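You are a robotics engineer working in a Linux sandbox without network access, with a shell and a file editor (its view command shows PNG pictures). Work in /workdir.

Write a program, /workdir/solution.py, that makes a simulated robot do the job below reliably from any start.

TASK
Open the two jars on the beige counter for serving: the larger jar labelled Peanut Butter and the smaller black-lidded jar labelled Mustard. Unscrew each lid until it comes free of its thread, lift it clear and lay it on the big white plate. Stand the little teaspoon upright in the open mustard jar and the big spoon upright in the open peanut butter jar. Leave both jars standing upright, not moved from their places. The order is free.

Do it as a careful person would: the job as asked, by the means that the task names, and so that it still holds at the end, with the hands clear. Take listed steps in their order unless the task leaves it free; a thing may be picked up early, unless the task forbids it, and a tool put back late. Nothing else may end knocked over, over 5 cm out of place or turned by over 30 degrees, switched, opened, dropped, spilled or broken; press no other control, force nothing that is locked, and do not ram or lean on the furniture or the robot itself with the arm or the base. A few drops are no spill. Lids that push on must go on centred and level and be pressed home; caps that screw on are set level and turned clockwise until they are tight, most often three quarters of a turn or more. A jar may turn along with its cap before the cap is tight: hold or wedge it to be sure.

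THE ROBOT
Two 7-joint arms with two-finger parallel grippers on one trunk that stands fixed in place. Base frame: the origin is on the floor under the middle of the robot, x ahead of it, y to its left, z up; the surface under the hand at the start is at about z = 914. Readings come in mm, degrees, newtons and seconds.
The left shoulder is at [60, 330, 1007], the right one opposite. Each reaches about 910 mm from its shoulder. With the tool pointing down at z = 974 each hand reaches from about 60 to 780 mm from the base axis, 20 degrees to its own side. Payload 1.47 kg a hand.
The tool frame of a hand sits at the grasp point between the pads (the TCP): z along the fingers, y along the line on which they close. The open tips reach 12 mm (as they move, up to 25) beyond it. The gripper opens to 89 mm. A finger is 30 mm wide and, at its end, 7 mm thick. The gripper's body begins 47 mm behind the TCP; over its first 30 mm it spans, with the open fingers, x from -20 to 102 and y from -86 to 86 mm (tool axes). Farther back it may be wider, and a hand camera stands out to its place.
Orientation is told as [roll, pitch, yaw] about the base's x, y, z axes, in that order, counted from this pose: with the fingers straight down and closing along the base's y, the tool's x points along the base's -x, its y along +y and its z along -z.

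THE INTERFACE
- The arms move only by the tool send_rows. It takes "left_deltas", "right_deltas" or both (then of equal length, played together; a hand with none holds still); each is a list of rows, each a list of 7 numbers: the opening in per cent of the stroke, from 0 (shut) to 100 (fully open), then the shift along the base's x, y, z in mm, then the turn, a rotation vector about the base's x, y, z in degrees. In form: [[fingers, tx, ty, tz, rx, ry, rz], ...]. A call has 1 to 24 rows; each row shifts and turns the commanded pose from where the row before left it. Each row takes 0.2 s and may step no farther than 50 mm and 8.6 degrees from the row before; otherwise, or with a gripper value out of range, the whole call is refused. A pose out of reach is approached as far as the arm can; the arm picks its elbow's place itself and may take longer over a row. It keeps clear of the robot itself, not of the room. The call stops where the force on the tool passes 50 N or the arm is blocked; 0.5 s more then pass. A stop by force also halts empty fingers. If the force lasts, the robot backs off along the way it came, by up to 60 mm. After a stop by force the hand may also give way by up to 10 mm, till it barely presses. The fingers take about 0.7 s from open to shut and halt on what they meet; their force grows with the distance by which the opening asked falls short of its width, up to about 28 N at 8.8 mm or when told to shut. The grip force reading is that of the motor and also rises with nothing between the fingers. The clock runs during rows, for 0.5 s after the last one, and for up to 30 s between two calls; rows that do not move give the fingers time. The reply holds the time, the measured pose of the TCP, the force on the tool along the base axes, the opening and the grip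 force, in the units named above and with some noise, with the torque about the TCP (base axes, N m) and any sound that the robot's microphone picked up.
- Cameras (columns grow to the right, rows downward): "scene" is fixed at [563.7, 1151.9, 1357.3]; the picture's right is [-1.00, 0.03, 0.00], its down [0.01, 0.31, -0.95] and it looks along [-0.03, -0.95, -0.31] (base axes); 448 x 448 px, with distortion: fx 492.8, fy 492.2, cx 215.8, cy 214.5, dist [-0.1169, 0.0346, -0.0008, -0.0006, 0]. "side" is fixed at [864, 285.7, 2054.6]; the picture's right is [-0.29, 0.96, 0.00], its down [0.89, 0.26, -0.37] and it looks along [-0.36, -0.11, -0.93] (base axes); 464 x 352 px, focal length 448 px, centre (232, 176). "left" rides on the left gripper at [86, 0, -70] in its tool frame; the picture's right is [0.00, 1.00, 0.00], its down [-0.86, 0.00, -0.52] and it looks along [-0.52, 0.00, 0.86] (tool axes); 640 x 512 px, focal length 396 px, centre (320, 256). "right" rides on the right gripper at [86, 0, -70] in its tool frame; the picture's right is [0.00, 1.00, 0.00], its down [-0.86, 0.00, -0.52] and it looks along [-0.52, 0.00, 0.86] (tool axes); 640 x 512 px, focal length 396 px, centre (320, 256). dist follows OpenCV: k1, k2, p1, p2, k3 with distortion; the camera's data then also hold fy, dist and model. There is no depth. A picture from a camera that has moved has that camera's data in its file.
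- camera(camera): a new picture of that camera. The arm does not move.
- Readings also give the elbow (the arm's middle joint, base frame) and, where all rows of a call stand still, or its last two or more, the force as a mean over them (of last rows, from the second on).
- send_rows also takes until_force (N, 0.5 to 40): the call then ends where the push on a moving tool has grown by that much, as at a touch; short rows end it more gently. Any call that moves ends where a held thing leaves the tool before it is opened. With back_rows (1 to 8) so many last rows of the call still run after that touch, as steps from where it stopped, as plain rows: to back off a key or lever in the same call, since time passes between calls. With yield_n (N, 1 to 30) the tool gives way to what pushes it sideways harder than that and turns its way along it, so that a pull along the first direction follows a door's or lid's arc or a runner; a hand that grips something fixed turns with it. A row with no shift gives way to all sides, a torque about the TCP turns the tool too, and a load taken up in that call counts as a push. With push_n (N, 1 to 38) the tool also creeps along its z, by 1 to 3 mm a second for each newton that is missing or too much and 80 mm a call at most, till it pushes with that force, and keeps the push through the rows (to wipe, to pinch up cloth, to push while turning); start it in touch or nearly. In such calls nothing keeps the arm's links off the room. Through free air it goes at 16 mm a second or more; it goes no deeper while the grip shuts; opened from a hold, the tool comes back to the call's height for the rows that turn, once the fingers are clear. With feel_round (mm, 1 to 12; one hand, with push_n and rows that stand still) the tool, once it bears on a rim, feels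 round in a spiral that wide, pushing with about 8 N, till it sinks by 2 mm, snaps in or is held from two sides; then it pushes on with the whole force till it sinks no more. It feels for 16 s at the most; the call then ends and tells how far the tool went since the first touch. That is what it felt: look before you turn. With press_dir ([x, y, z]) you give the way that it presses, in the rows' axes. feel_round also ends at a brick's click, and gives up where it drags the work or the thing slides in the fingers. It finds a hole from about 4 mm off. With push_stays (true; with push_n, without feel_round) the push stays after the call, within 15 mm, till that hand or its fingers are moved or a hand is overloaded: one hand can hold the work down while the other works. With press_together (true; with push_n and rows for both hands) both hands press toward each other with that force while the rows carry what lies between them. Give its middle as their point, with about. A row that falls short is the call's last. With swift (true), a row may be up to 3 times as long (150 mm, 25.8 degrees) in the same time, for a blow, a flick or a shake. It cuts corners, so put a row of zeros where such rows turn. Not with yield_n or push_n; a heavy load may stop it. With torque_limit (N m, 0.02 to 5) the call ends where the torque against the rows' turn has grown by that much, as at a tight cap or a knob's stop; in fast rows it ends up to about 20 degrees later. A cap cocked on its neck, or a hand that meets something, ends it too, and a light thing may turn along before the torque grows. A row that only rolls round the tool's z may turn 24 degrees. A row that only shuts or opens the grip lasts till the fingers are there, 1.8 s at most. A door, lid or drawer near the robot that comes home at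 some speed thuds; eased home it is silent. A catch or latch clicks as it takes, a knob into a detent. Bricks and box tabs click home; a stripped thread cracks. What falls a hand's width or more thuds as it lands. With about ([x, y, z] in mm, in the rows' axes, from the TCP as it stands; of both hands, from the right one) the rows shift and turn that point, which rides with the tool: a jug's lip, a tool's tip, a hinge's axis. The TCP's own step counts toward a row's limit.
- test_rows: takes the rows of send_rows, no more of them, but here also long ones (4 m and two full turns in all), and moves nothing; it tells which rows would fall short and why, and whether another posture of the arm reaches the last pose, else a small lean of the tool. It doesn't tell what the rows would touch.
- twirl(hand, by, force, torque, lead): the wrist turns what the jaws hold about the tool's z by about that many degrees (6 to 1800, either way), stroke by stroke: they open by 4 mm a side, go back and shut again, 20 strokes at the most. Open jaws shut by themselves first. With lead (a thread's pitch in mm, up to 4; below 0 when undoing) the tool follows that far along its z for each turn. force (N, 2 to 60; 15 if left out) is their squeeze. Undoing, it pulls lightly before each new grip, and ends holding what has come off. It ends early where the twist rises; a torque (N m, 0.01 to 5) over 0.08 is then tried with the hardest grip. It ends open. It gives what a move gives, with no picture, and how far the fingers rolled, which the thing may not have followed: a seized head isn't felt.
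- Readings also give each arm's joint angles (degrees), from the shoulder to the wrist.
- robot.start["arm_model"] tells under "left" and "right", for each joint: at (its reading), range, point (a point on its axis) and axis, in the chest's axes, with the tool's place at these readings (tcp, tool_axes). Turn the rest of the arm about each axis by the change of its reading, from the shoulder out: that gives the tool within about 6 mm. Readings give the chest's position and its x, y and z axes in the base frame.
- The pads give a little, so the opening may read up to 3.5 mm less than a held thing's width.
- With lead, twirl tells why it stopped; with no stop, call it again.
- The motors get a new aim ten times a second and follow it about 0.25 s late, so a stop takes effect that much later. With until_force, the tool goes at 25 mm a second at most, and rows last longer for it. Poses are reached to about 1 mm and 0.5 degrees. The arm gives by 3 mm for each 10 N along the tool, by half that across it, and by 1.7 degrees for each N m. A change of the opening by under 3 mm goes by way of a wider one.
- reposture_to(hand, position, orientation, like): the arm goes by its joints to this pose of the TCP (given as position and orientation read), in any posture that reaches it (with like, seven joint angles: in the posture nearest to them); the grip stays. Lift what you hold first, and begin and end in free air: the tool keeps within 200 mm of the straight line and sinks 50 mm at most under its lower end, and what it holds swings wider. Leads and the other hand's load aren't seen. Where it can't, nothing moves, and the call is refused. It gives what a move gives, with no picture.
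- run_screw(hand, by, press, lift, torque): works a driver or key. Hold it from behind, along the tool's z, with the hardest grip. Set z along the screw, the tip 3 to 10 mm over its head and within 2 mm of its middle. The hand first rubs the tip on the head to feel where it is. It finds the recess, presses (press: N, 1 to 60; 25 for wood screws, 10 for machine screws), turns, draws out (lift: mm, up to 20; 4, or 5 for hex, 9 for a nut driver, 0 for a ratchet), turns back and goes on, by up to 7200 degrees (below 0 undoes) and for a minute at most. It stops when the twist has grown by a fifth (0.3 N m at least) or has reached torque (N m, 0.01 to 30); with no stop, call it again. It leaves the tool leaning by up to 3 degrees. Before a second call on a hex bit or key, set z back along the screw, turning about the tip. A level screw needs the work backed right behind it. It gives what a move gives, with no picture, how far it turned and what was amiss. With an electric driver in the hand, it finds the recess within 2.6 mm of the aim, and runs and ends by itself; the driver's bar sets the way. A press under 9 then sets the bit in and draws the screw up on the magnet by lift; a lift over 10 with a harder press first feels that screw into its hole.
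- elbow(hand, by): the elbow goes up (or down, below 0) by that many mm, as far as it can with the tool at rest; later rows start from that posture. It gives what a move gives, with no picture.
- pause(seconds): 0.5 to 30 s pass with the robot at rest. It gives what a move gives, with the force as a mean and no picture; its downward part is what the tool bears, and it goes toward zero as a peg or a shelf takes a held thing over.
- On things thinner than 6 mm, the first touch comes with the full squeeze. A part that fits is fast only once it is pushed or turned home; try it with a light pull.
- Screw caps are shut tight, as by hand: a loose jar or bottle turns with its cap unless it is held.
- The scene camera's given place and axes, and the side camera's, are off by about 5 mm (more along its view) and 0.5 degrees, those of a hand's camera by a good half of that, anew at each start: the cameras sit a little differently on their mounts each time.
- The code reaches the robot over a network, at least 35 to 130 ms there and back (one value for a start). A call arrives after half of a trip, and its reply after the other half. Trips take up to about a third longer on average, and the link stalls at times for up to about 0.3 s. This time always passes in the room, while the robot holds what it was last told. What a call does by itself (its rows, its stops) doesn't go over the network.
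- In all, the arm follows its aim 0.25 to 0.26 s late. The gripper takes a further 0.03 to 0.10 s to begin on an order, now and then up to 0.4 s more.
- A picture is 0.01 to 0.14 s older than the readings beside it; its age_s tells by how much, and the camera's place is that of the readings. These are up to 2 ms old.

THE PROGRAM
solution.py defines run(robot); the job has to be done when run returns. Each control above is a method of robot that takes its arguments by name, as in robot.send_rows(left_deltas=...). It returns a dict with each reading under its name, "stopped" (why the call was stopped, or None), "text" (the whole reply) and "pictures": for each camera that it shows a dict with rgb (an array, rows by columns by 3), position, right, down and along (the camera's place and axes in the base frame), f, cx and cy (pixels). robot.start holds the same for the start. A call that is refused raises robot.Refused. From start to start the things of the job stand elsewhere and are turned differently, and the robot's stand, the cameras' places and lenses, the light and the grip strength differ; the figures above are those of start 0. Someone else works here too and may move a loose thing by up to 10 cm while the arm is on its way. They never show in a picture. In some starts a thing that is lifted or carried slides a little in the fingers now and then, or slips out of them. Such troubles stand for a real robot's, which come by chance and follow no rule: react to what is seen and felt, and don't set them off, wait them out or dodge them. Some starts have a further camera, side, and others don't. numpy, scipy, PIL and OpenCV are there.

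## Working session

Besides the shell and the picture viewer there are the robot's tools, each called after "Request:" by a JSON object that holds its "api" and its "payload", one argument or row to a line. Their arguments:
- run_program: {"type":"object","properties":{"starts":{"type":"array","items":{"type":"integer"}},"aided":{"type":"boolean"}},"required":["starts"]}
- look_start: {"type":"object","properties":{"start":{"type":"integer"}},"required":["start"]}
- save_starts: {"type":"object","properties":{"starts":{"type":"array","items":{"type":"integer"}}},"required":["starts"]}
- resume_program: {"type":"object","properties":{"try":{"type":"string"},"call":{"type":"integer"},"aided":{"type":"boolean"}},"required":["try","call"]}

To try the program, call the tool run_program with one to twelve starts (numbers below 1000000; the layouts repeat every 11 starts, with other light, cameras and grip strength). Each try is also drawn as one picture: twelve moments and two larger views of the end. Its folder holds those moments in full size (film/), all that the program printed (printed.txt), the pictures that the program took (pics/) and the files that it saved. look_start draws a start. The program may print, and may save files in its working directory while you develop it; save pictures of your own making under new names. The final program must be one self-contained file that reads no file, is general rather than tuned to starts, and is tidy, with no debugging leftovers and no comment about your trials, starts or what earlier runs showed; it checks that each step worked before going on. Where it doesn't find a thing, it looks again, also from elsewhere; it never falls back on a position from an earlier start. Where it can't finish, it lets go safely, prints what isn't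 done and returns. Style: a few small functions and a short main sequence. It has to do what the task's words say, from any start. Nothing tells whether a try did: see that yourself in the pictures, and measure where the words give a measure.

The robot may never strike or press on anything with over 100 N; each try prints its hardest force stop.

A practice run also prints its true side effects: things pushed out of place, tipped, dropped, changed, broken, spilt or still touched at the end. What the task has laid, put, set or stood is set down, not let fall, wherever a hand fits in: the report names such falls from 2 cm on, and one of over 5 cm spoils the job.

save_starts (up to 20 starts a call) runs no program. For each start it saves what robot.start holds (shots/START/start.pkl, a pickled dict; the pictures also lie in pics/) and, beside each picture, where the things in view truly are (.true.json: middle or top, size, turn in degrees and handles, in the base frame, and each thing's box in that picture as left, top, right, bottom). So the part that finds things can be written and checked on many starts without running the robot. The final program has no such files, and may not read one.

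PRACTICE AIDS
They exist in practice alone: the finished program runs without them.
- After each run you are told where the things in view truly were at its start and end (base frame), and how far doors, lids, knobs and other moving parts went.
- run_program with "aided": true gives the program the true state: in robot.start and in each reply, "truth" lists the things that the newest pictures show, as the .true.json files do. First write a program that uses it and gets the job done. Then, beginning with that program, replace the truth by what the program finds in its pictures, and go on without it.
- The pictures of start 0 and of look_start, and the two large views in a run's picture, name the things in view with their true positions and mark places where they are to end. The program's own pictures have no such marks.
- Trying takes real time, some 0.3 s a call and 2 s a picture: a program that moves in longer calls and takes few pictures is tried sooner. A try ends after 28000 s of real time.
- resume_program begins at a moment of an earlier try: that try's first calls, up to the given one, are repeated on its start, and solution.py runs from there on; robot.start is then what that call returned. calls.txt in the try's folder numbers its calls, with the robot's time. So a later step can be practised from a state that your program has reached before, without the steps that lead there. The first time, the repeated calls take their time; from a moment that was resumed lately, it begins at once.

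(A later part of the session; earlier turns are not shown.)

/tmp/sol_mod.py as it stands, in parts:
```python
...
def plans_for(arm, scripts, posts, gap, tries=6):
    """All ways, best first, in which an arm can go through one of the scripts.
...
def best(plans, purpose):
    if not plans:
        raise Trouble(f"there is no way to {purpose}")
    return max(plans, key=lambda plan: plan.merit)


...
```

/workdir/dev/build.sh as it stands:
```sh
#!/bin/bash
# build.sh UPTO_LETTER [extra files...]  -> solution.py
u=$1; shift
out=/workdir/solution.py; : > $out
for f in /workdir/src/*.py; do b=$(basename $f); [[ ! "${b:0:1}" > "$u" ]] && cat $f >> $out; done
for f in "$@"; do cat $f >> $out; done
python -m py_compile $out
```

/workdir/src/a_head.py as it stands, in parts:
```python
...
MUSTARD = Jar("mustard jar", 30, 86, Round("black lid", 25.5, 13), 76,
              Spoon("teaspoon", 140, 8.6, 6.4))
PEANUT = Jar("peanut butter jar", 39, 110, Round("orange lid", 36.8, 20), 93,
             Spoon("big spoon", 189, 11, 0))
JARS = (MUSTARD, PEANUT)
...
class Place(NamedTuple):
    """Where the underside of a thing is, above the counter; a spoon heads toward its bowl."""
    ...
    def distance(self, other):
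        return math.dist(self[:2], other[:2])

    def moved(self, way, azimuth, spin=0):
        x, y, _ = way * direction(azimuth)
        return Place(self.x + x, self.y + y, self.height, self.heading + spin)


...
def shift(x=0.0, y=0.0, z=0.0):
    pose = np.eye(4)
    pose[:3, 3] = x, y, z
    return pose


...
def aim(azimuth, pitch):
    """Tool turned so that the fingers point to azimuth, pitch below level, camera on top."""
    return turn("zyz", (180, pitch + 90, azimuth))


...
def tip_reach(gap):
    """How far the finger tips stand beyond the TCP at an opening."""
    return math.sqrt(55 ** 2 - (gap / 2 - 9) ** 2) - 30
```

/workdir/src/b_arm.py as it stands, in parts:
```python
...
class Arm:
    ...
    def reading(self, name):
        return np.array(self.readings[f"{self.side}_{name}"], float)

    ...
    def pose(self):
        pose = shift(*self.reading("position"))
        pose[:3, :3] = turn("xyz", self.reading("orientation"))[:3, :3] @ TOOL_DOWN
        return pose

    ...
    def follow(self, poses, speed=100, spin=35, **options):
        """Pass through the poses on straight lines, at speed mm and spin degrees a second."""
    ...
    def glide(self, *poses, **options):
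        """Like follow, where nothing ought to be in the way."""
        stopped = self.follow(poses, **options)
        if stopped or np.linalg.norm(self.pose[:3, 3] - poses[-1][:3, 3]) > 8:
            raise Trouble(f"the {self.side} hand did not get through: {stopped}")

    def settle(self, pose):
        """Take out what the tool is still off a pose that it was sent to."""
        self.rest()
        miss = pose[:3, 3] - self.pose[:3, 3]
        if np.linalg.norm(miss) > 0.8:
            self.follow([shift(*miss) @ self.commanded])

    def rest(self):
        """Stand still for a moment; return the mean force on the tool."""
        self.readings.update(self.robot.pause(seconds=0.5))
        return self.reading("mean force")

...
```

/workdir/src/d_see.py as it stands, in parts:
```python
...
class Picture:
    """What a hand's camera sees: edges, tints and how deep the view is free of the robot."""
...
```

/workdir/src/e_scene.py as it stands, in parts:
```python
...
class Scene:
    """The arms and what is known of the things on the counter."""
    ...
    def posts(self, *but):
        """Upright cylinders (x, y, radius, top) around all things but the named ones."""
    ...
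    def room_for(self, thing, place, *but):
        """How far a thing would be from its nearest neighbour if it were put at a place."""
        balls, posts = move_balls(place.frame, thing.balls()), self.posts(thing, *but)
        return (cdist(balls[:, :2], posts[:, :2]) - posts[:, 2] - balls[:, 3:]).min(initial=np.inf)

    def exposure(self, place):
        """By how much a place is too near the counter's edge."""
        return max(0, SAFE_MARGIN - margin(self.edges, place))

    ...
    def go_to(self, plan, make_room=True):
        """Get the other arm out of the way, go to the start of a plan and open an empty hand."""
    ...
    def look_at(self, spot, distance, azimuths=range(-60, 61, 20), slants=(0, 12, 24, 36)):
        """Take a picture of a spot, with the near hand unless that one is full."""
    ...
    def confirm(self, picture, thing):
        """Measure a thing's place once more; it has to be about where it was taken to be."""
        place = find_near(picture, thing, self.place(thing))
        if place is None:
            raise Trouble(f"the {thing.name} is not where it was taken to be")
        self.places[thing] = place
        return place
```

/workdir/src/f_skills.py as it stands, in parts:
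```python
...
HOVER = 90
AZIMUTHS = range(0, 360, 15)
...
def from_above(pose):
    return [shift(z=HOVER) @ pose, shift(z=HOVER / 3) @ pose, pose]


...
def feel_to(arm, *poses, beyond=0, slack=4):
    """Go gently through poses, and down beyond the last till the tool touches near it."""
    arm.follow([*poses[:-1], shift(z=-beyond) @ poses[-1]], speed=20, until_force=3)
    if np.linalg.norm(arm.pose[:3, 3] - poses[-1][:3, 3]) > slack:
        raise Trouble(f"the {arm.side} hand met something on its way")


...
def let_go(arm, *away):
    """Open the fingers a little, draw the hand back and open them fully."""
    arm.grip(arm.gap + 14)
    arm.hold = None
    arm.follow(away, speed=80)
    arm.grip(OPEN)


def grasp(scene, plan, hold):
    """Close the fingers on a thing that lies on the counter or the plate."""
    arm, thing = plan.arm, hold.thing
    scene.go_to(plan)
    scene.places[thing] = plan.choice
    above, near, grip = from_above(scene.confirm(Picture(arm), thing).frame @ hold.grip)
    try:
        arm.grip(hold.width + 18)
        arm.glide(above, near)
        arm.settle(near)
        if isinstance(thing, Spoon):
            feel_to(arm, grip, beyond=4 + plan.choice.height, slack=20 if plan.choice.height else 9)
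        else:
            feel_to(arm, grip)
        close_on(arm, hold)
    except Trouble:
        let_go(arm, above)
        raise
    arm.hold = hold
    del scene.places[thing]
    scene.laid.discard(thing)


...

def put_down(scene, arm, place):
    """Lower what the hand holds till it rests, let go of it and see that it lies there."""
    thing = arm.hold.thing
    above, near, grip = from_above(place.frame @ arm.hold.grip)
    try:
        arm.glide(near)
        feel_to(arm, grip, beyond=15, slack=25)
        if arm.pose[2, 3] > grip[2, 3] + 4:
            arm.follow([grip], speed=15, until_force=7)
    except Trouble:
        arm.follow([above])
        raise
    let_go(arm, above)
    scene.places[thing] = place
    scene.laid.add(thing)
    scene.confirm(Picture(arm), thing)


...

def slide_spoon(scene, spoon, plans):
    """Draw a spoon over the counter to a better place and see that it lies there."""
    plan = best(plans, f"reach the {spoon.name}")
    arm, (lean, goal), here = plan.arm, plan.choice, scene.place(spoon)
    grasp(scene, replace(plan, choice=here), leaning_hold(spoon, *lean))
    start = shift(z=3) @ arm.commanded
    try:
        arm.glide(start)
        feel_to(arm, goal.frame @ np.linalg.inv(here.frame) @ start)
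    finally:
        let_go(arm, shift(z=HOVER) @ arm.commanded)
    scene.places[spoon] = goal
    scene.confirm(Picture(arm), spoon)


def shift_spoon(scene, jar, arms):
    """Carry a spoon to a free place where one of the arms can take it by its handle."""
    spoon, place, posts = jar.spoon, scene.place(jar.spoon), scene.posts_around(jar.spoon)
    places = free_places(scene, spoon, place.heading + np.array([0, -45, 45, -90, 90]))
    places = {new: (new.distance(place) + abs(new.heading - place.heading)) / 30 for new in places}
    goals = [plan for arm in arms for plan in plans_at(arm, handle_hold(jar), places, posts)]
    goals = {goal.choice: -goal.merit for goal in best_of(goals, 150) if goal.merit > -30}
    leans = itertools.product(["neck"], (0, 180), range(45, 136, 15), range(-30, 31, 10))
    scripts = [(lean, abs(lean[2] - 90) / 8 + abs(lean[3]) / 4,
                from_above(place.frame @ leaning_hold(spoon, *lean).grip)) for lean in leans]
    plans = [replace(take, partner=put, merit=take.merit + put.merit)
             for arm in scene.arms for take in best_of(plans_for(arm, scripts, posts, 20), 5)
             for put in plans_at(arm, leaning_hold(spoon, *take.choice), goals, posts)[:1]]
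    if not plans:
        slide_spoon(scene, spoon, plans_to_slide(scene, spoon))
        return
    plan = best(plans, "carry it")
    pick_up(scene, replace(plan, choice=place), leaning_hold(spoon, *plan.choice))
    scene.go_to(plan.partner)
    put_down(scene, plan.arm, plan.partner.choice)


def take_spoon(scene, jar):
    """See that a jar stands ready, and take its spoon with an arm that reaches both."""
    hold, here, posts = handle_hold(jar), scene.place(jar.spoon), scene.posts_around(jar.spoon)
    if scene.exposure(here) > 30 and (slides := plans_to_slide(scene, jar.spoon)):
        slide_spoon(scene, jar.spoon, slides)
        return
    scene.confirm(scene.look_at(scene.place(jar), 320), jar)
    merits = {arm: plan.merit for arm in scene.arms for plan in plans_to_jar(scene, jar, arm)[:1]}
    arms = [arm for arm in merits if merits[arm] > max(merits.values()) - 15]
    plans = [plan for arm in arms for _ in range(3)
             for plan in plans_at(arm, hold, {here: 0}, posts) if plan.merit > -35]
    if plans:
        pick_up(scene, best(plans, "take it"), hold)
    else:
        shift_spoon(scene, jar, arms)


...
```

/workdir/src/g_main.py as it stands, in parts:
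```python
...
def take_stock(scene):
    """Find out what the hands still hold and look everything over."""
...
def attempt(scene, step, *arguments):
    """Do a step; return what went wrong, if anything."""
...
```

View /tmp/m.png

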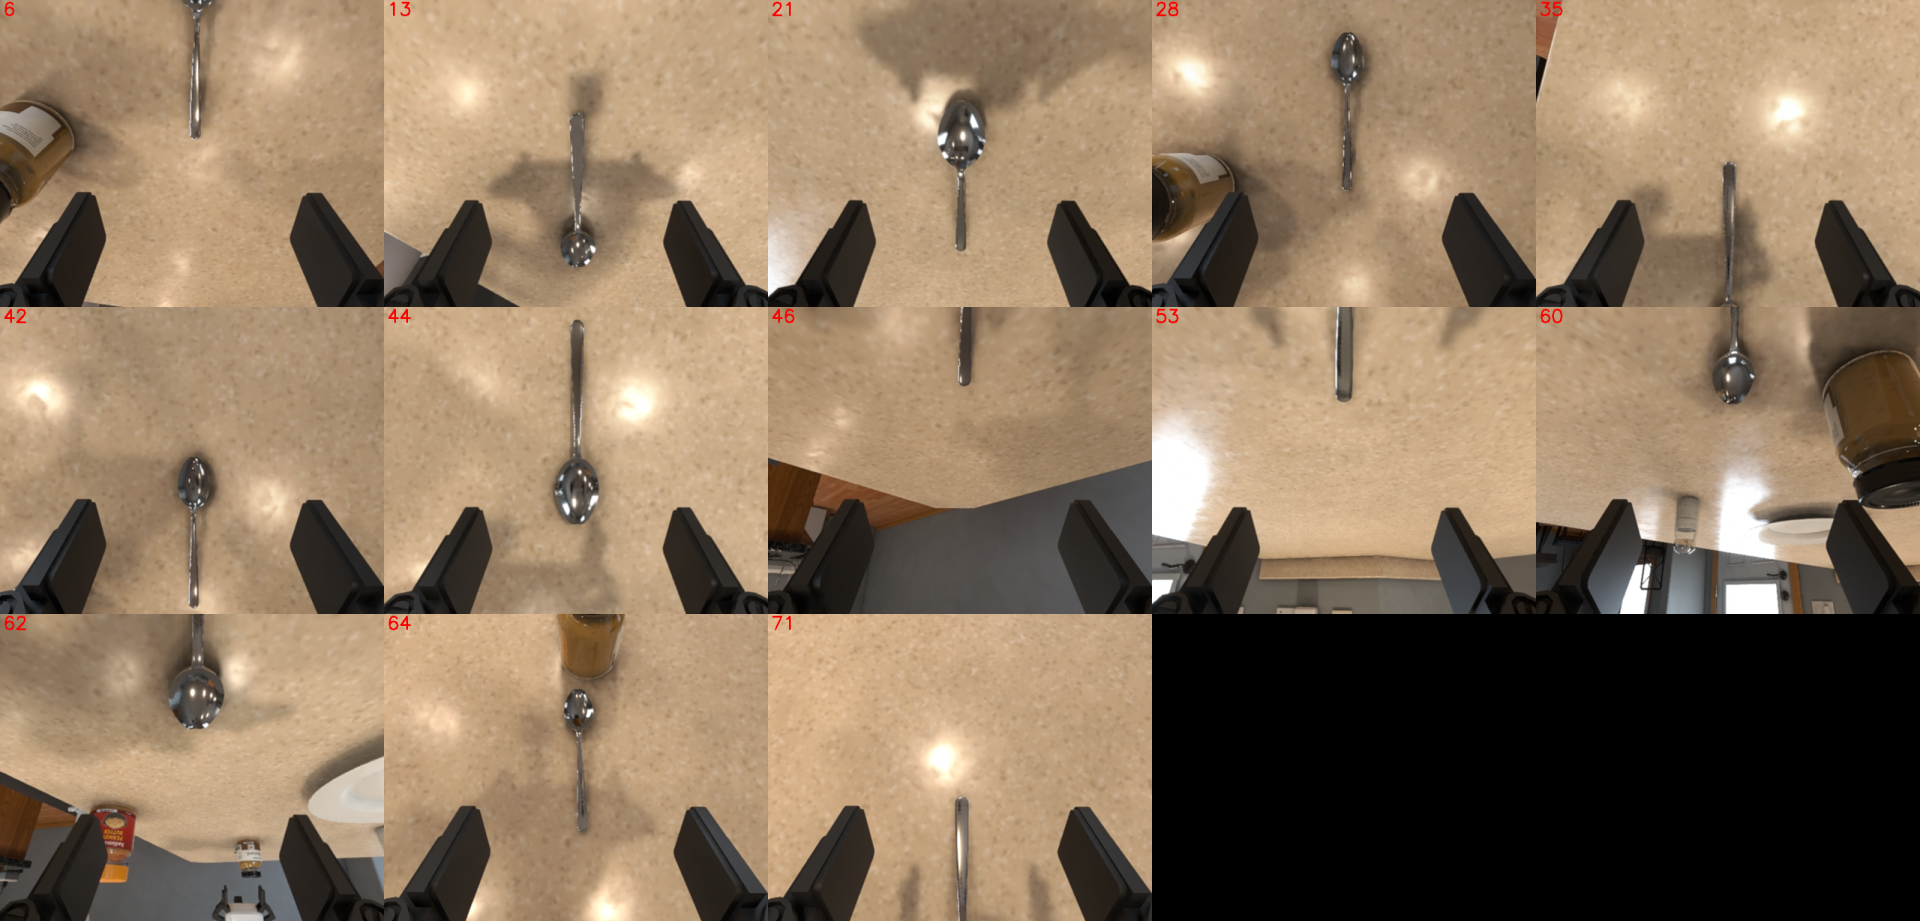

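```bash
cd /workdir; python - <<'E'
def sub(path, old, new):
    s=open(path).read(); assert s.count(old)==1,(path,old,s.count(old)); open(path,'w').write(s.replace(old,new))
f='src/f_skills.py'
s=open(f).read()
a=s.index('def grasp'); b=s.index('def put_down')
s=s[:a]+'''def grasp(scene, arm, hold):
    """Go down to a thing that lies on the counter or the plate and close the fingers on it."""
    place = scene.place(hold.thing)
    above, near, grip = from_above(place.frame @ hold.grip)
    try:
        arm.grip(hold.width + 18)
        arm.glide(above, near)
        arm.settle(near)
        if isinstance(hold.thing, Spoon):
            feel_to(arm, grip, beyond=4 + place.height, slack=20 if place.height else 9)
        else:
            feel_to(arm, grip)
        close_on(arm, hold)
    except Trouble:
        let_go(arm, above)
        raise
    arm.hold = hold
    del scene.places[hold.thing]
    scene.laid.discard(hold.thing)


def pick_up(scene, plan, hold):
    scene.go_to(plan)
    scene.places[hold.thing] = plan.choice
    scene.confirm(Picture(plan.arm), hold.thing)
    grasp(scene, plan.arm, hold)
    plan.arm.glide(shift(z=HOVER) @ plan.arm.commanded, speed=70)


'''+s[b:]
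a=s.index('def slide_spoon'); b=s.index('def shift_spoon')
s=s[:a]+'''def slide_spoon(scene, spoon, plans):
    """Draw a spoon over the counter to a better place and see that it lies there."""
    plan = best(plans, f"reach the {spoon.name}")
    arm, (lean, goal), here = plan.arm, plan.choice, scene.inspect(spoon)
    scene.go_to(plan)
    grasp(scene, arm, leaning_hold(spoon, *lean))
    start = shift(z=6) @ arm.commanded
    try:
        arm.glide(start)
        feel_to(arm, goal.frame @ np.linalg.inv(here.frame) @ start)
    finally:
        let_go(arm, shift(z=HOVER) @ arm.commanded)
    scene.places[spoon] = goal
    scene.inspect(spoon)


'''+s[b:]
open(f,'w').write(s)
sub(f,"    scene.confirm(scene.look_at(scene.place(jar), 320), jar)\n","    scene.inspect(jar)\n")
sub('src/e_scene.py','''        self.places[thing] = place
        return place
''','''        self.places[thing] = place
        return place

    def inspect(self, thing):
        """Go and take a close look at a thing; return its place."""
        return self.confirm(self.look_at(self.place(thing), 320), thing)
''')
E
cat > dev/e6.py <<'E'


# ---- practice only: slides with each kind of pinch
_lh=leaning_hold
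def run(robot):
    global leaning_hold
    scene = Scene(robot)
    take_stock(scene)
    for jar, part, side, pitch, along, opening in [(MUSTARD,"end",0,90,0,6.4),(MUSTARD,"end",0,75,0,6.4),(MUSTARD,"end",180,105,0,6.4),(MUSTARD,"end",0,75,0,4),(MUSTARD,"end",0,60,0,0),(MUSTARD,"end",180,120,0,0),
            (MUSTARD,"end",0,60,14,4),(MUSTARD,"end",180,120,14,4),(MUSTARD,"end",0,45,14,4),(MUSTARD,"end",0,45,0,0),(MUSTARD,"bowl",0,90,0,24),(MUSTARD,"bowl",180,45,0,24),
            (PEANUT,"end",0,75,0,0),(PEANUT,"end",0,60,0,0),(PEANUT,"end",180,120,0,0),(PEANUT,"end",0,45,0,0),(PEANUT,"bowl",0,90,0,35)]:
            spoon = jar.spoon
            def leaning_hold(*a):
                h=_lh(*a); return h._replace(grip=shift(along)@h.grip,opening=opening)
            if scene.in_doubt: take_stock(scene)
            here = scene.place(spoon)
            goals = [here.moved(70, az, sp) for az in AZIMUTHS[::2] for sp in (-30, 0, 30)]
            goals = [g for g in goals if not scene.exposure(g) and all(scene.room_for(spoon, Place(*on)) > 10 for on in np.linspace(here, g))]
            grip=leaning_hold(spoon, part, side, pitch).grip
            scripts = [(((part, side, pitch), goal), goal.distance((560, here.y)) / 10, from_above(here.frame @ grip) + from_above(goal.frame @ grip)[::-1]) for goal in goals]
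            plans = [plan for arm in scene.arms for plan in plans_for(arm, scripts, scene.posts(spoon), 30)]
            print('TEST',spoon.name,part,side,pitch,along,opening)
            if not plans: continue
            attempt(scene, slide_spoon, spoon, plans)
            print('     now', spoon in scene.places and np.round(scene.places[spoon]), [(t['centre'], t['yaw'], t['tilt']) for t in scene.arms[0].readings['truth'] if t['name'] == spoon.name.split()[-1]])
_co=close_on
def close_on(arm,hold):
    try: _co(arm,hold)
    except Trouble: print('     not felt')
    print('     gap',arm.gap,'force',arm.reading('finger_force'),'expected',round(hold.width,1),'z',arm.pose[2,3])
E
dev/build.sh g dev/logpics.py dev/trace.py dev/e6.py
```

```text
(no output)
```

Request:
{"api": "run_program", "payload": {
  "starts": [9],
  "aided": true
}}

```text
start 9: the program ran to its end; ended at 941 s after 487 calls; force stops 0; side effects: none; picture: runs/044_start9/film.png
truly, at the start (base frame, mm): peanut butter jar middle [377.0, 4.0, 969.0], turned 139.0 degrees; dinner plate middle [822.0, 30.0, 926.0], turned -90.0 degrees; mustard jar middle [585.0, -318.0, 957.0], turned 150.0 degrees; teaspoon middle [685.0, -426.0, 921.0], turned 16.0 degrees; spoon middle [522.0, 292.0, 923.0], turned -129.0 degrees; lid middle [377.0, 4.0, 1017.0], turned 139.0 degrees; lid middle [585.0, -318.0, 997.0], turned 150.0 degrees
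truly, at the end (base frame, mm): peanut butter jar middle [377.0, 4.0, 969.0], turned 139.0 degrees; dinner plate middle [822.0, 30.0, 926.0], turned -90.0 degrees; mustard jar middle [585.0, -318.0, 957.0], turned 150.0 degrees; teaspoon middle [508.0, -494.0, 921.0], turned 25.0 degrees; spoon middle [586.0, 299.0, 923.0], turned -165.0 degrees; lid middle [585.0, -318.0, 997.0], turned 150.0 degrees; lid middle [377.0, 4.0, 1017.0], turned 139.0 degrees
asp:1 black:1 plate:2 musta:1 big s:2 peanu:2
TEST teaspoon bowl 0 90 0 24
     gap 28.0 force 10.1 expected 29.4 z 939.0
[707] slide_spoon teaspoon <right [('bowl', 0, 90), [508.0, -495.0, 0.0, 24.0]] merit -8.3> ->  cpu 1.5 
     now [ 509. -494.    0.   25.] [([508.0, -494.0, 921.0], 25.0, 5)]
TEST teaspoon bowl 180 45 0 24
TEST big spoon end 0 75 0 0
     gap 11.9 force 28.0 expected 11 z 942.2
   STOP left stopped in row 2 (left hand): the held thing left the tool; the commanded pose is now the measured one [577.9 358.2 947.9]
[730] slide_spoon  big spoon <left [('end', 0, 75), [590.0, 291.0, 0.0, 260.0]] merit -5.9> !! Trouble('the left hand met something on its way')
Trouble: the left hand met something on its way
     now False [([521.0, 290.0, 923.0], -131.0, 4)]
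   survey 76 shake:1 orang:1 teasp:2 black:1 plate:0 musta:1 big s:1 peanu:1
TEST big spoon end 0 60 0 0
   STOP left stopped in row 1 (left hand): the held thing left the tool; the commanded pose is now the measured one [581.2 359.  945.4]
     not felt
     gap 0.0 force 20.5 expected 11 z 945.4
   near 77 big spoon err None was off 83
[802] slide_spoon  big spoon <left [('end', 0, 60), [590.0, 290.0, 0.0, 258.0]] merit -5.1> !! Trouble('the big spoon is not where it was taken to be')
Trouble: the big spoon is not where it was taken to be
     now [590. 290.   0. 258.] [([509.0, 306.0, 923.0], -140.0, 0)]
   survey 84 shake:1 orang:2 teasp:2 black:1 plate:0 musta:1 big s:2 peanu:2
TEST big spoon end 180 120 0 0
     not felt
     gap 0.0 force 21.7 expected 11 z 945.1
   STOP left stopped in row 1 (left hand): the held thing left the tool; the commanded pose is now the measured one [577.5 364.2 948.7]
[869] slide_spoon  big spoon <left [('end', 180, 120), [577.0, 305.0, 0.0, 250.0]] merit -3.3> !! Trouble('the left hand did not get through: stopped in row 1 (left hand): the held thing left the tool; the commanded pose is now the measured one')
Trouble: the left hand did not get through: stopped in row 1 (left hand): the held thing left the tool; the commanded pose is now the measured one
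     now False [([518.0, 299.0, 923.0], -135.0, 0)]
   survey 91 shake:1 orang:1 teasp:2 black:1 plate:2 musta:1 big s:2 peanu:1
TEST big spoon end 0 45 0 0
TEST big spoon bowl 0 90 0 35
     gap 39.2 force 9.3 expected 39.7 z 938.2
[941] slide_spoon big spoon <left [('bowl', 0, 90), [586.0, 299.0, 0.0, 195.0]] merit -8.0> ->  cpu 1.1 
     now [585. 300.   0. 195.] [([586.0, 299.0, 923.0], -165.0, 0)]
```

```bash
cd /workdir; cut -c1-200 runs/044_start9/printed.txt | grep -v survey
```

```text
TEST teaspoon end 0 90 0 6.4
     gap 9.3 force 8.0 expected 8.6 z 939.3
[76] slide_spoon teaspoon <right [('end', 0, 90), [615.0, -426.0, 0.0, 46.0]] merit -7.4> ->  cpu 1.5 
     now [ 615. -425.    0.   46.] [([615.0, -425.0, 921.0], 46.0, 0)]
TEST teaspoon end 0 75 0 6.4
     not felt
     gap 5.9 force 0.6 expected 8.6 z 942.5
   near 9 teaspoon err None was off 71
[100] slide_spoon  teaspoon <right [('end', 0, 75), [545.0, -425.0, 0.0, 76.0]] merit -2.2> !! Trouble('the teaspoon is not where it was taken to be')
Trouble: the teaspoon is not where it was taken to be
     now [ 545. -425.    0.   76.] [([616.0, -425.0, 921.0], 46.0, 5)]
TEST teaspoon end 180 105 0 6.4
     not felt
     gap 5.3 force 0.1 expected 8.6 z 943.3
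   near 17 teaspoon err None was off 73
[184] slide_spoon  teaspoon <right [('end', 180, 105), [546.0, -425.0, 0.0, 76.0]] merit -2.7> !! Trouble('the teaspoon is not where it was taken to be')
Trouble: the teaspoon is not where it was taken to be
     now [ 546. -425.    0.   76.] [([619.0, -428.0, 921.0], 38.0, 0)]
TEST teaspoon end 0 75 0 4
     not felt
     gap 3.3 force 0.1 expected 8.6 z 943.1
   near 25 teaspoon err None was off 67
[264] slide_spoon  teaspoon <right [('end', 0, 75), [550.0, -427.0, 0.0, 69.0]] merit -2.9> !! Trouble('the teaspoon is not where it was taken to be')
Trouble: the teaspoon is not where it was taken to be
     now [ 550. -427.    0.   69.] [([616.0, -423.0, 921.0], 44.0, 5)]
TEST teaspoon end 0 60 0 0
   swing off right [-38.   0.  12. 112.  32.  61. -84.] [ 24.  -0. -24.   0.  -0.  -0.   0.]
     not felt
     gap 0.1 force 22.0 expected 8.6 z 943.0
   near 33 teaspoon err None was off 72
[339] slide_spoon  teaspoon <right [('end', 0, 60), [547.0, -422.0, 0.0, 73.0]] merit -2.6> !! Trouble('the teaspoon is not where it was taken to be')
Trouble: the teaspoon is not where it was taken to be
     now [ 547. -422.    0.   73.] [([619.0, -420.0, 921.0], 42.0, 13)]
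TEST teaspoon end 180 120 0 0
   swing off right [-29.   1.   6.  96.  30.  71. -73.] [ 16.   0. -17.  -0.   0.   0.  -0.]
     not felt
     gap 0.0 force 23.2 expected 8.6 z 943.2
   near 41 teaspoon err None was off 72
[420] slide_spoon  teaspoon <right [('end', 180, 120), [559.0, -454.0, 0.0, 73.0]] merit -5.4> !! Trouble('the teaspoon is not where it was taken to be')
Trouble: the teaspoon is not where it was taken to be
     now [ 559. -454.    0.   73.] [([616.0, -410.0, 921.0], 53.0, 18)]
TEST teaspoon end 0 60 14 4
     gap 4.7 force 6.6 expected 8.6 z 946.3
[501] slide_spoon teaspoon <right [('end', 0, 60), [556.0, -445.0, 0.0, 52.0]] merit -5.7> ->  cpu 1.6 
     now [ 551. -440.    0.   51.] [([551.0, -440.0, 921.0], 50.0, 13)]
TEST teaspoon end 180 120 14 4
     gap 8.7 force 13.8 expected 8.6 z 943.7
   STOP right stopped in row 18 (right hand): the held thing left the tool; the commanded pose is now the measured one [ 572.2 -450.8  948.4]
[529] slide_spoon  teaspoon <right [('end', 180, 120), [612.0, -405.0, 0.0, 51.0]] merit -8.9> !! Trouble('the right hand met something on its way')
Trouble: the right hand met something on its way
     now False [([596.0, -404.0, 921.0], 58.0, 13)]
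TEST teaspoon end 0 45 14 4
     not felt
     gap 4.2 force 4.3 expected 8.6 z 945.6
[606] slide_spoon teaspoon <right [('end', 0, 45), [561.0, -464.0, 0.0, 60.0]] merit -8.3> ->  cpu 1.4 
     now [ 564. -467.    0.   53.] [([564.0, -468.0, 921.0], 54.0, 5)]
TEST teaspoon end 0 45 0 0
     not felt
     gap 0.0 force 23.1 expected 8.6 z 942.0
   near 60 teaspoon err None was off 77
[630] slide_spoon  teaspoon <right [('end', 0, 45), [504.0, -502.0, 0.0, 53.0]] merit -7.3> !! Trouble('the teaspoon is not where it was taken to be')
Trouble: the teaspoon is not where it was taken to be
     now [ 504. -502.    0.   53.] [([568.0, -461.0, 921.0], 55.0, 18)]
TEST teaspoon bowl 0 90 0 24
     gap 28.0 force 10.1 expected 29.4 z 939.0
[707] slide_spoon teaspoon <right [('bowl', 0, 90), [508.0, -495.0, 0.0, 24.0]] merit -8.3> ->  cpu 1.5 
     now [ 509. -494.    0.   25.] [([508.0, -494.0, 921.0], 25.0, 5)]
TEST teaspoon bowl 180 45 0 24
TEST big spoon end 0 75 0 0
     gap 11.9 force 28.0 expected 11 z 942.2
   STOP left stopped in row 2 (left hand): the held thing left the tool; the commanded pose is now the measured one [577.9 358.2 947.9]
[730] slide_spoon  big spoon <left [('end', 0, 75), [590.0, 291.0, 0.0, 260.0]] merit -5.9> !! Trouble('the left hand met something on its way')
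Trouble: the left hand met something on its way
     now False [([521.0, 290.0, 923.0], -131.0, 4)]
TEST big spoon end 0 60 0 0
   STOP left stopped in row 1 (left hand): the held thing left the tool; the commanded pose is now the measured one [581.2 359.  945.4]
     not felt
     gap 0.0 force 20.5 expected 11 z 945.4
   near 77 big spoon err None was off 83
[802] slide_spoon  big spoon <left [('end', 0, 60), [590.0, 290.0, 0.0, 258.0]] merit -5.1> !! Trouble('the big spoon is not where it was taken to be')
Trouble: the big spoon is not where it was taken to be
     now [590. 290.   0. 258.] [([509.0, 306.0, 923.0], -140.0, 0)]
TEST big spoon end 180 120 0 0
     not felt
     gap 0.0 force 21.7 expected 11 z 945.1
   STOP left stopped in row 1 (left hand): the held thing left the tool; the commanded pose is now the measured one [577.5 364.2 948.7]
[869] slide_spoon  big spoon <left [('end', 180, 120), [577.0, 305.0, 0.0, 250.0]] merit -3.3> !! Trouble('the left hand did not get through: stopped in row 1 (left hand): the held thing left the tool
Trouble: the left hand did not get through: stopped in row 1 (left hand): the held thing left the tool; the commanded pose is now the measured one
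     now False [([518.0, 299.0, 923.0], -135.0, 0)]
TEST big spoon end 0 45 0 0
TEST big spoon bowl 0 90 0 35
     gap 39.2 force 9.3 expected 39.7 z 938.2
[941] slide_spoon big spoon <left [('bowl', 0, 90), [586.0, 299.0, 0.0, 195.0]] merit -8.0> ->  cpu 1.1 
     now [585. 300.   0. 195.] [([586.0, 299.0, 923.0], -165.0, 0)]
```

```bash
cd /workdir; cat > dev/e7.py <<'E'


# ---- practice only: drags with the shut fingertips
def tip_on(spot, azimuth, pitch):
    corner = 15 if pitch < 90 else 0
    return spot.frame @ aim(azimuth, pitch) @ shift(corner, 0, -tip_reach(0))

def run(robot):
    scene = Scene(robot)
    take_stock(scene)
    def truth(spoon): return [(t['centre'], t['yaw'], t['tilt']) for t in scene.arms[0].readings['truth'] if t['name'] == spoon.name.split()[-1]]
    for along, pitch, rel, drag in [(-.42,90,0,90),(-.42,60,0,180),(-.42,60,90,90),(-.42,45,45,135),(-.42,75,0,0),(.31,90,0,90),(.31,60,0,0),(.31,45,90,90),(.31,60,45,180)]:
        for jar in JARS:
            spoon = jar.spoon
            if scene.in_doubt: take_stock(scene)
            here = scene.place(spoon)
            spot = here.moved(along * spoon.length, here.heading)._replace(heading=0)
            scripts = []
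            for az in (rel, -rel, rel + 180, 180 - rel):
                for d in (drag, -drag):
                    goal = spot.moved(70, here.heading + d)
                    if scene.room_for(spoon, here.moved(70, here.heading + d)) < 10 or scene.exposure(goal) > 40: continue
                    scripts.append(((az, d), goal.distance((560, 400 * np.sign(here.y))) / 10, from_above(tip_on(spot, here.heading + az, pitch)) + from_above(tip_on(goal, here.heading + az, pitch))[::-1]))
            plans = [plan for arm in scene.arms for plan in plans_for(arm, scripts, scene.posts(spoon), 0)]
            print('TEST', spoon.name, along, pitch, rel, drag)
            if not plans: continue
            plan = best(plans, ''); arm = plan.arm
            def step(scene):
                scene.go_to(plan); arm.grip(0)
                above, near, start, end, _, away = plan.poses
                arm.glide(near); arm.settle(near)
                arm.follow([shift(z=-3) @ start], speed=20, until_force=3)
                b = truth(spoon); z = arm.pose[2, 3] - start[2, 3]
                f0 = arm.rest()
                s = arm.follow([shift(*(end - start)[:3, 3]) @ arm.commanded], speed=30, push_n=4, press_dir=[0, 0, -1])
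                print('    touch at', round(z, 1), f0, 'then', s, arm.reading('wrist_force'), 'z', round(arm.pose[2, 3] - start[2, 3], 1), 'asked', (end - start)[:2, 3].round())
                arm.commanded = arm.pose
                arm.glide(away)
                print('    ', b, '->', truth(spoon))
                scene.look_at(here, 400)
                t = truth(spoon)[0]; scene.places[spoon] = Place(*t[0][:2], 0, t[1])
                scene.inspect(spoon)
            attempt(scene, step)
E
dev/build.sh g dev/logpics.py dev/trace.py dev/e7.py
```

```text
(no output)
```

Request:
{"api": "run_program", "payload": {
  "starts": [9],
  "aided": true
}}

```text
start 9: the program ran to its end; ended at 472 s after 306 calls; force stops 0; side effects: none; picture: runs/045_start9/film.png
truly, at the start (base frame, mm): peanut butter jar middle [377.0, 4.0, 969.0], turned 139.0 degrees; dinner plate middle [822.0, 30.0, 926.0], turned -90.0 degrees; mustard jar middle [585.0, -318.0, 957.0], turned 150.0 degrees; teaspoon middle [685.0, -426.0, 921.0], turned 16.0 degrees; spoon middle [522.0, 292.0, 923.0], turned -129.0 degrees; lid middle [377.0, 4.0, 1017.0], turned 139.0 degrees; lid middle [585.0, -318.0, 997.0], turned 150.0 degrees
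truly, at the end (base frame, mm): peanut butter jar middle [377.0, 4.0, 969.0], turned 139.0 degrees; dinner plate middle [822.0, 30.0, 926.0], turned -90.0 degrees; mustard jar middle [585.0, -318.0, 957.0], turned 150.0 degrees; teaspoon middle [618.0, -403.0, 921.0], turned 15.0 degrees; spoon middle [512.0, 388.0, 923.0], turned -122.0 degrees; lid middle [585.0, -318.0, 997.0], turned 150.0 degrees; salt shaker middle [882.0, -250.0, 958.0], turned -90.0 degrees
1  -0.21  0.74] then None [-2.   0.8  4.5] z 2.4 asked [ 66. -23.]
     [([512.0, 390.0, 923.0], -108.0, 0)] -> [([551.0, 382.0, 923.0], -128.0, 0)]
TEST teaspoon -0.42 45 45 135
    touch at 2.8 [ 0.   -0.04  0.51] then None [ 0.6 -0.4  3.8] z 2.6 asked [-63.  31.]
     [([615.0, -451.0, 921.0], 19.0, 0)] -> [([555.0, -423.0, 921.0], 18.0, 0)]
TEST big spoon -0.42 45 45 135
    touch at 2.9 [ 0.15 -0.19  0.66] then None [ 0.2 -2.2  4.7] z 2.5 asked [-9. 69.]
     [([551.0, 382.0, 923.0], -128.0, 0)] -> [([547.0, 448.0, 923.0], -124.0, 4)]
TEST teaspoon -0.42 75 0 0
    touch at 2.8 [ 0.23 -0.13  0.79] then None [-0.9 -0.9  3.9] z 2.6 asked [67. 21.]
     [([555.0, -423.0, 921.0], 18.0, 3)] -> [([623.0, -402.0, 921.0], 17.0, 5)]
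TEST big spoon -0.42 75 0 0
    touch at 2.9 [0.01 0.19 0.44] then None [0.7 1.3 2.7] z 2.5 asked [-40. -58.]
     [([547.0, 448.0, 923.0], -124.0, 2)] -> [([508.0, 391.0, 923.0], -124.0, 4)]
TEST teaspoon 0.31 90 0 90
    touch at 7.9 [ 0.08 -0.26  0.05] then None [-0.4  1.5  4.3] z 6.6 asked [ 20. -67.]
     [([622.0, -402.0, 921.0], 17.0, 4)] -> [([640.0, -465.0, 921.0], 16.0, 18)]
TEST big spoon 0.31 90 0 90
    touch at 8.7 [0.   0.11 0.02] then None [-0.8 -0.3  3.6] z 6.0 asked [ 58. -40.]
     [([509.0, 391.0, 923.0], -124.0, 1)] -> [([561.0, 360.0, 923.0], -121.0, 14)]
TEST teaspoon 0.31 60 0 0
    touch at 4.8 [ 0.16 -0.06  0.45] then None [-1.4  0.3  5.8] z 4.5 asked [68. 18.]
     [([640.0, -465.0, 921.0], 16.0, 13)] -> [([705.0, -447.0, 921.0], 17.0, 5)]
TEST big spoon 0.31 60 0 0
    touch at 5.5 [-0.13 -0.06  0.3 ] then None [0.2 1.6 4.2] z 5.3 asked [-35. -61.]
     [([559.0, 362.0, 923.0], -121.0, 2)] -> [([525.0, 302.0, 923.0], -121.0, 4)]
TEST teaspoon 0.31 45 90 90
    touch at 4.9 [ 0.05 -0.07  0.32] then None [ 0.3 -1.1  3.6] z 2.6 asked [-20.  67.]
     [([705.0, -447.0, 921.0], 16.0, 18)] -> [([686.0, -385.0, 921.0], 14.0, 0)]
TEST big spoon 0.31 45 90 90
    touch at 5.6 [-0.02 -0.12  0.47] then None [ 0.7 -1.4  3.3] z 2.4 asked [-60.  36.]
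     [([525.0, 302.0, 923.0], -121.0, 5)] -> [([474.0, 332.0, 923.0], -123.0, 17)]
TEST teaspoon 0.31 60 45 180
    touch at 4.7 [-0.05  0.02  0.58] then None [1.  0.2 4. ] z 4.6 asked [-68. -17.]
     [([686.0, -385.0, 921.0], 14.0, 3)] -> [([618.0, -403.0, 921.0], 15.0, 0)]
TEST big spoon 0.31 60 45 180
    touch at 5.8 [-0.38 -0.43  0.28] then None [-1.4 -1.   4.5] z 5.7 asked [39. 58.]
     [([474.0, 332.0, 923.0], -122.0, 15)] -> [([512.0, 388.0, 923.0], -122.0, 0)]
```

```bash
cd /workdir; cut -c1-220 runs/045_start9/printed.txt | grep -v survey
```

```text
TEST teaspoon -0.42 90 0 90
    touch at 3.7 [-0.22  0.01  0.42] then None [-0.2  0.9  3.7] z 3.4 asked [ 20. -67.]
     [([685.0, -426.0, 921.0], 16.0, 2)] -> [([703.0, -489.0, 921.0], 21.0, 0)]
TEST big spoon -0.42 90 0 90
    touch at 3.8 [-0.1   0.26  0.44] then None [ 2.2 -2.2  4.3] z 3.4 asked [-54.  45.]
     [([522.0, 292.0, 923.0], -129.0, 1)] -> [([489.0, 324.0, 923.0], -109.0, 0)]
TEST teaspoon -0.42 60 0 180
    touch at 3.0 [-0.04  0.3   0.86] then None [1.2 0.6 4.3] z 2.6 asked [-65. -25.]
     [([703.0, -490.0, 921.0], 21.0, 2)] -> [([640.0, -514.0, 921.0], 20.0, 0)]
TEST big spoon -0.42 60 0 180
    touch at 2.9 [0.1  0.21 0.58] then None [-0.2 -2.2  2.9] z 2.7 asked [23. 66.]
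     [([488.0, 325.0, 923.0], -109.0, 3)] -> [([511.0, 390.0, 923.0], -108.0, 4)]
TEST teaspoon -0.42 60 90 90
    touch at 2.9 [ 0.26 -0.03  0.39] then None [ 0.7 -1.5  4.2] z 2.8 asked [-25.  65.]
     [([640.0, -514.0, 921.0], 20.0, 3)] -> [([615.0, -451.0, 921.0], 19.0, 0)]
TEST big spoon -0.42 60 90 90
    touch at 2.7 [ 0.1  -0.21  0.74] then None [-2.   0.8  4.5] z 2.4 asked [ 66. -23.]
     [([512.0, 390.0, 923.0], -108.0, 0)] -> [([551.0, 382.0, 923.0], -128.0, 0)]
TEST teaspoon -0.42 45 45 135
    touch at 2.8 [ 0.   -0.04  0.51] then None [ 0.6 -0.4  3.8] z 2.6 asked [-63.  31.]
     [([615.0, -451.0, 921.0], 19.0, 0)] -> [([555.0, -423.0, 921.0], 18.0, 0)]
TEST big spoon -0.42 45 45 135
    touch at 2.9 [ 0.15 -0.19  0.66] then None [ 0.2 -2.2  4.7] z 2.5 asked [-9. 69.]
     [([551.0, 382.0, 923.0], -128.0, 0)] -> [([547.0, 448.0, 923.0], -124.0, 4)]
TEST teaspoon -0.42 75 0 0
    touch at 2.8 [ 0.23 -0.13  0.79] then None [-0.9 -0.9  3.9] z 2.6 asked [67. 21.]
     [([555.0, -423.0, 921.0], 18.0, 3)] -> [([623.0, -402.0, 921.0], 17.0, 5)]
TEST big spoon -0.42 75 0 0
    touch at 2.9 [0.01 0.19 0.44] then None [0.7 1.3 2.7] z 2.5 asked [-40. -58.]
     [([547.0, 448.0, 923.0], -124.0, 2)] -> [([508.0, 391.0, 923.0], -124.0, 4)]
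TEST teaspoon 0.31 90 0 90
    touch at 7.9 [ 0.08 -0.26  0.05] then None [-0.4  1.5  4.3] z 6.6 asked [ 20. -67.]
     [([622.0, -402.0, 921.0], 17.0, 4)] -> [([640.0, -465.0, 921.0], 16.0, 18)]
TEST big spoon 0.31 90 0 90
    touch at 8.7 [0.   0.11 0.02] then None [-0.8 -0.3  3.6] z 6.0 asked [ 58. -40.]
     [([509.0, 391.0, 923.0], -124.0, 1)] -> [([561.0, 360.0, 923.0], -121.0, 14)]
TEST teaspoon 0.31 60 0 0
    touch at 4.8 [ 0.16 -0.06  0.45] then None [-1.4  0.3  5.8] z 4.5 asked [68. 18.]
     [([640.0, -465.0, 921.0], 16.0, 13)] -> [([705.0, -447.0, 921.0], 17.0, 5)]
TEST big spoon 0.31 60 0 0
    touch at 5.5 [-0.13 -0.06  0.3 ] then None [0.2 1.6 4.2] z 5.3 asked [-35. -61.]
     [([559.0, 362.0, 923.0], -121.0, 2)] -> [([525.0, 302.0, 923.0], -121.0, 4)]
TEST teaspoon 0.31 45 90 90
    touch at 4.9 [ 0.05 -0.07  0.32] then None [ 0.3 -1.1  3.6] z 2.6 asked [-20.  67.]
     [([705.0, -447.0, 921.0], 16.0, 18)] -> [([686.0, -385.0, 921.0], 14.0, 0)]
TEST big spoon 0.31 45 90 90
    touch at 5.6 [-0.02 -0.12  0.47] then None [ 0.7 -1.4  3.3] z 2.4 asked [-60.  36.]
     [([525.0, 302.0, 923.0], -121.0, 5)] -> [([474.0, 332.0, 923.0], -123.0, 17)]
TEST teaspoon 0.31 60 45 180
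    touch at 4.7 [-0.05  0.02  0.58] then None [1.  0.2 4. ] z 4.6 asked [-68. -17.]
     [([686.0, -385.0, 921.0], 14.0, 3)] -> [([618.0, -403.0, 921.0], 15.0, 0)]
TEST big spoon 0.31 60 45 180
    touch at 5.8 [-0.38 -0.43  0.28] then None [-1.4 -1.   4.5] z 5.7 asked [39. 58.]
     [([474.0, 332.0, 923.0], -122.0, 15)] -> [([512.0, 388.0, 923.0], -122.0, 0)]
```

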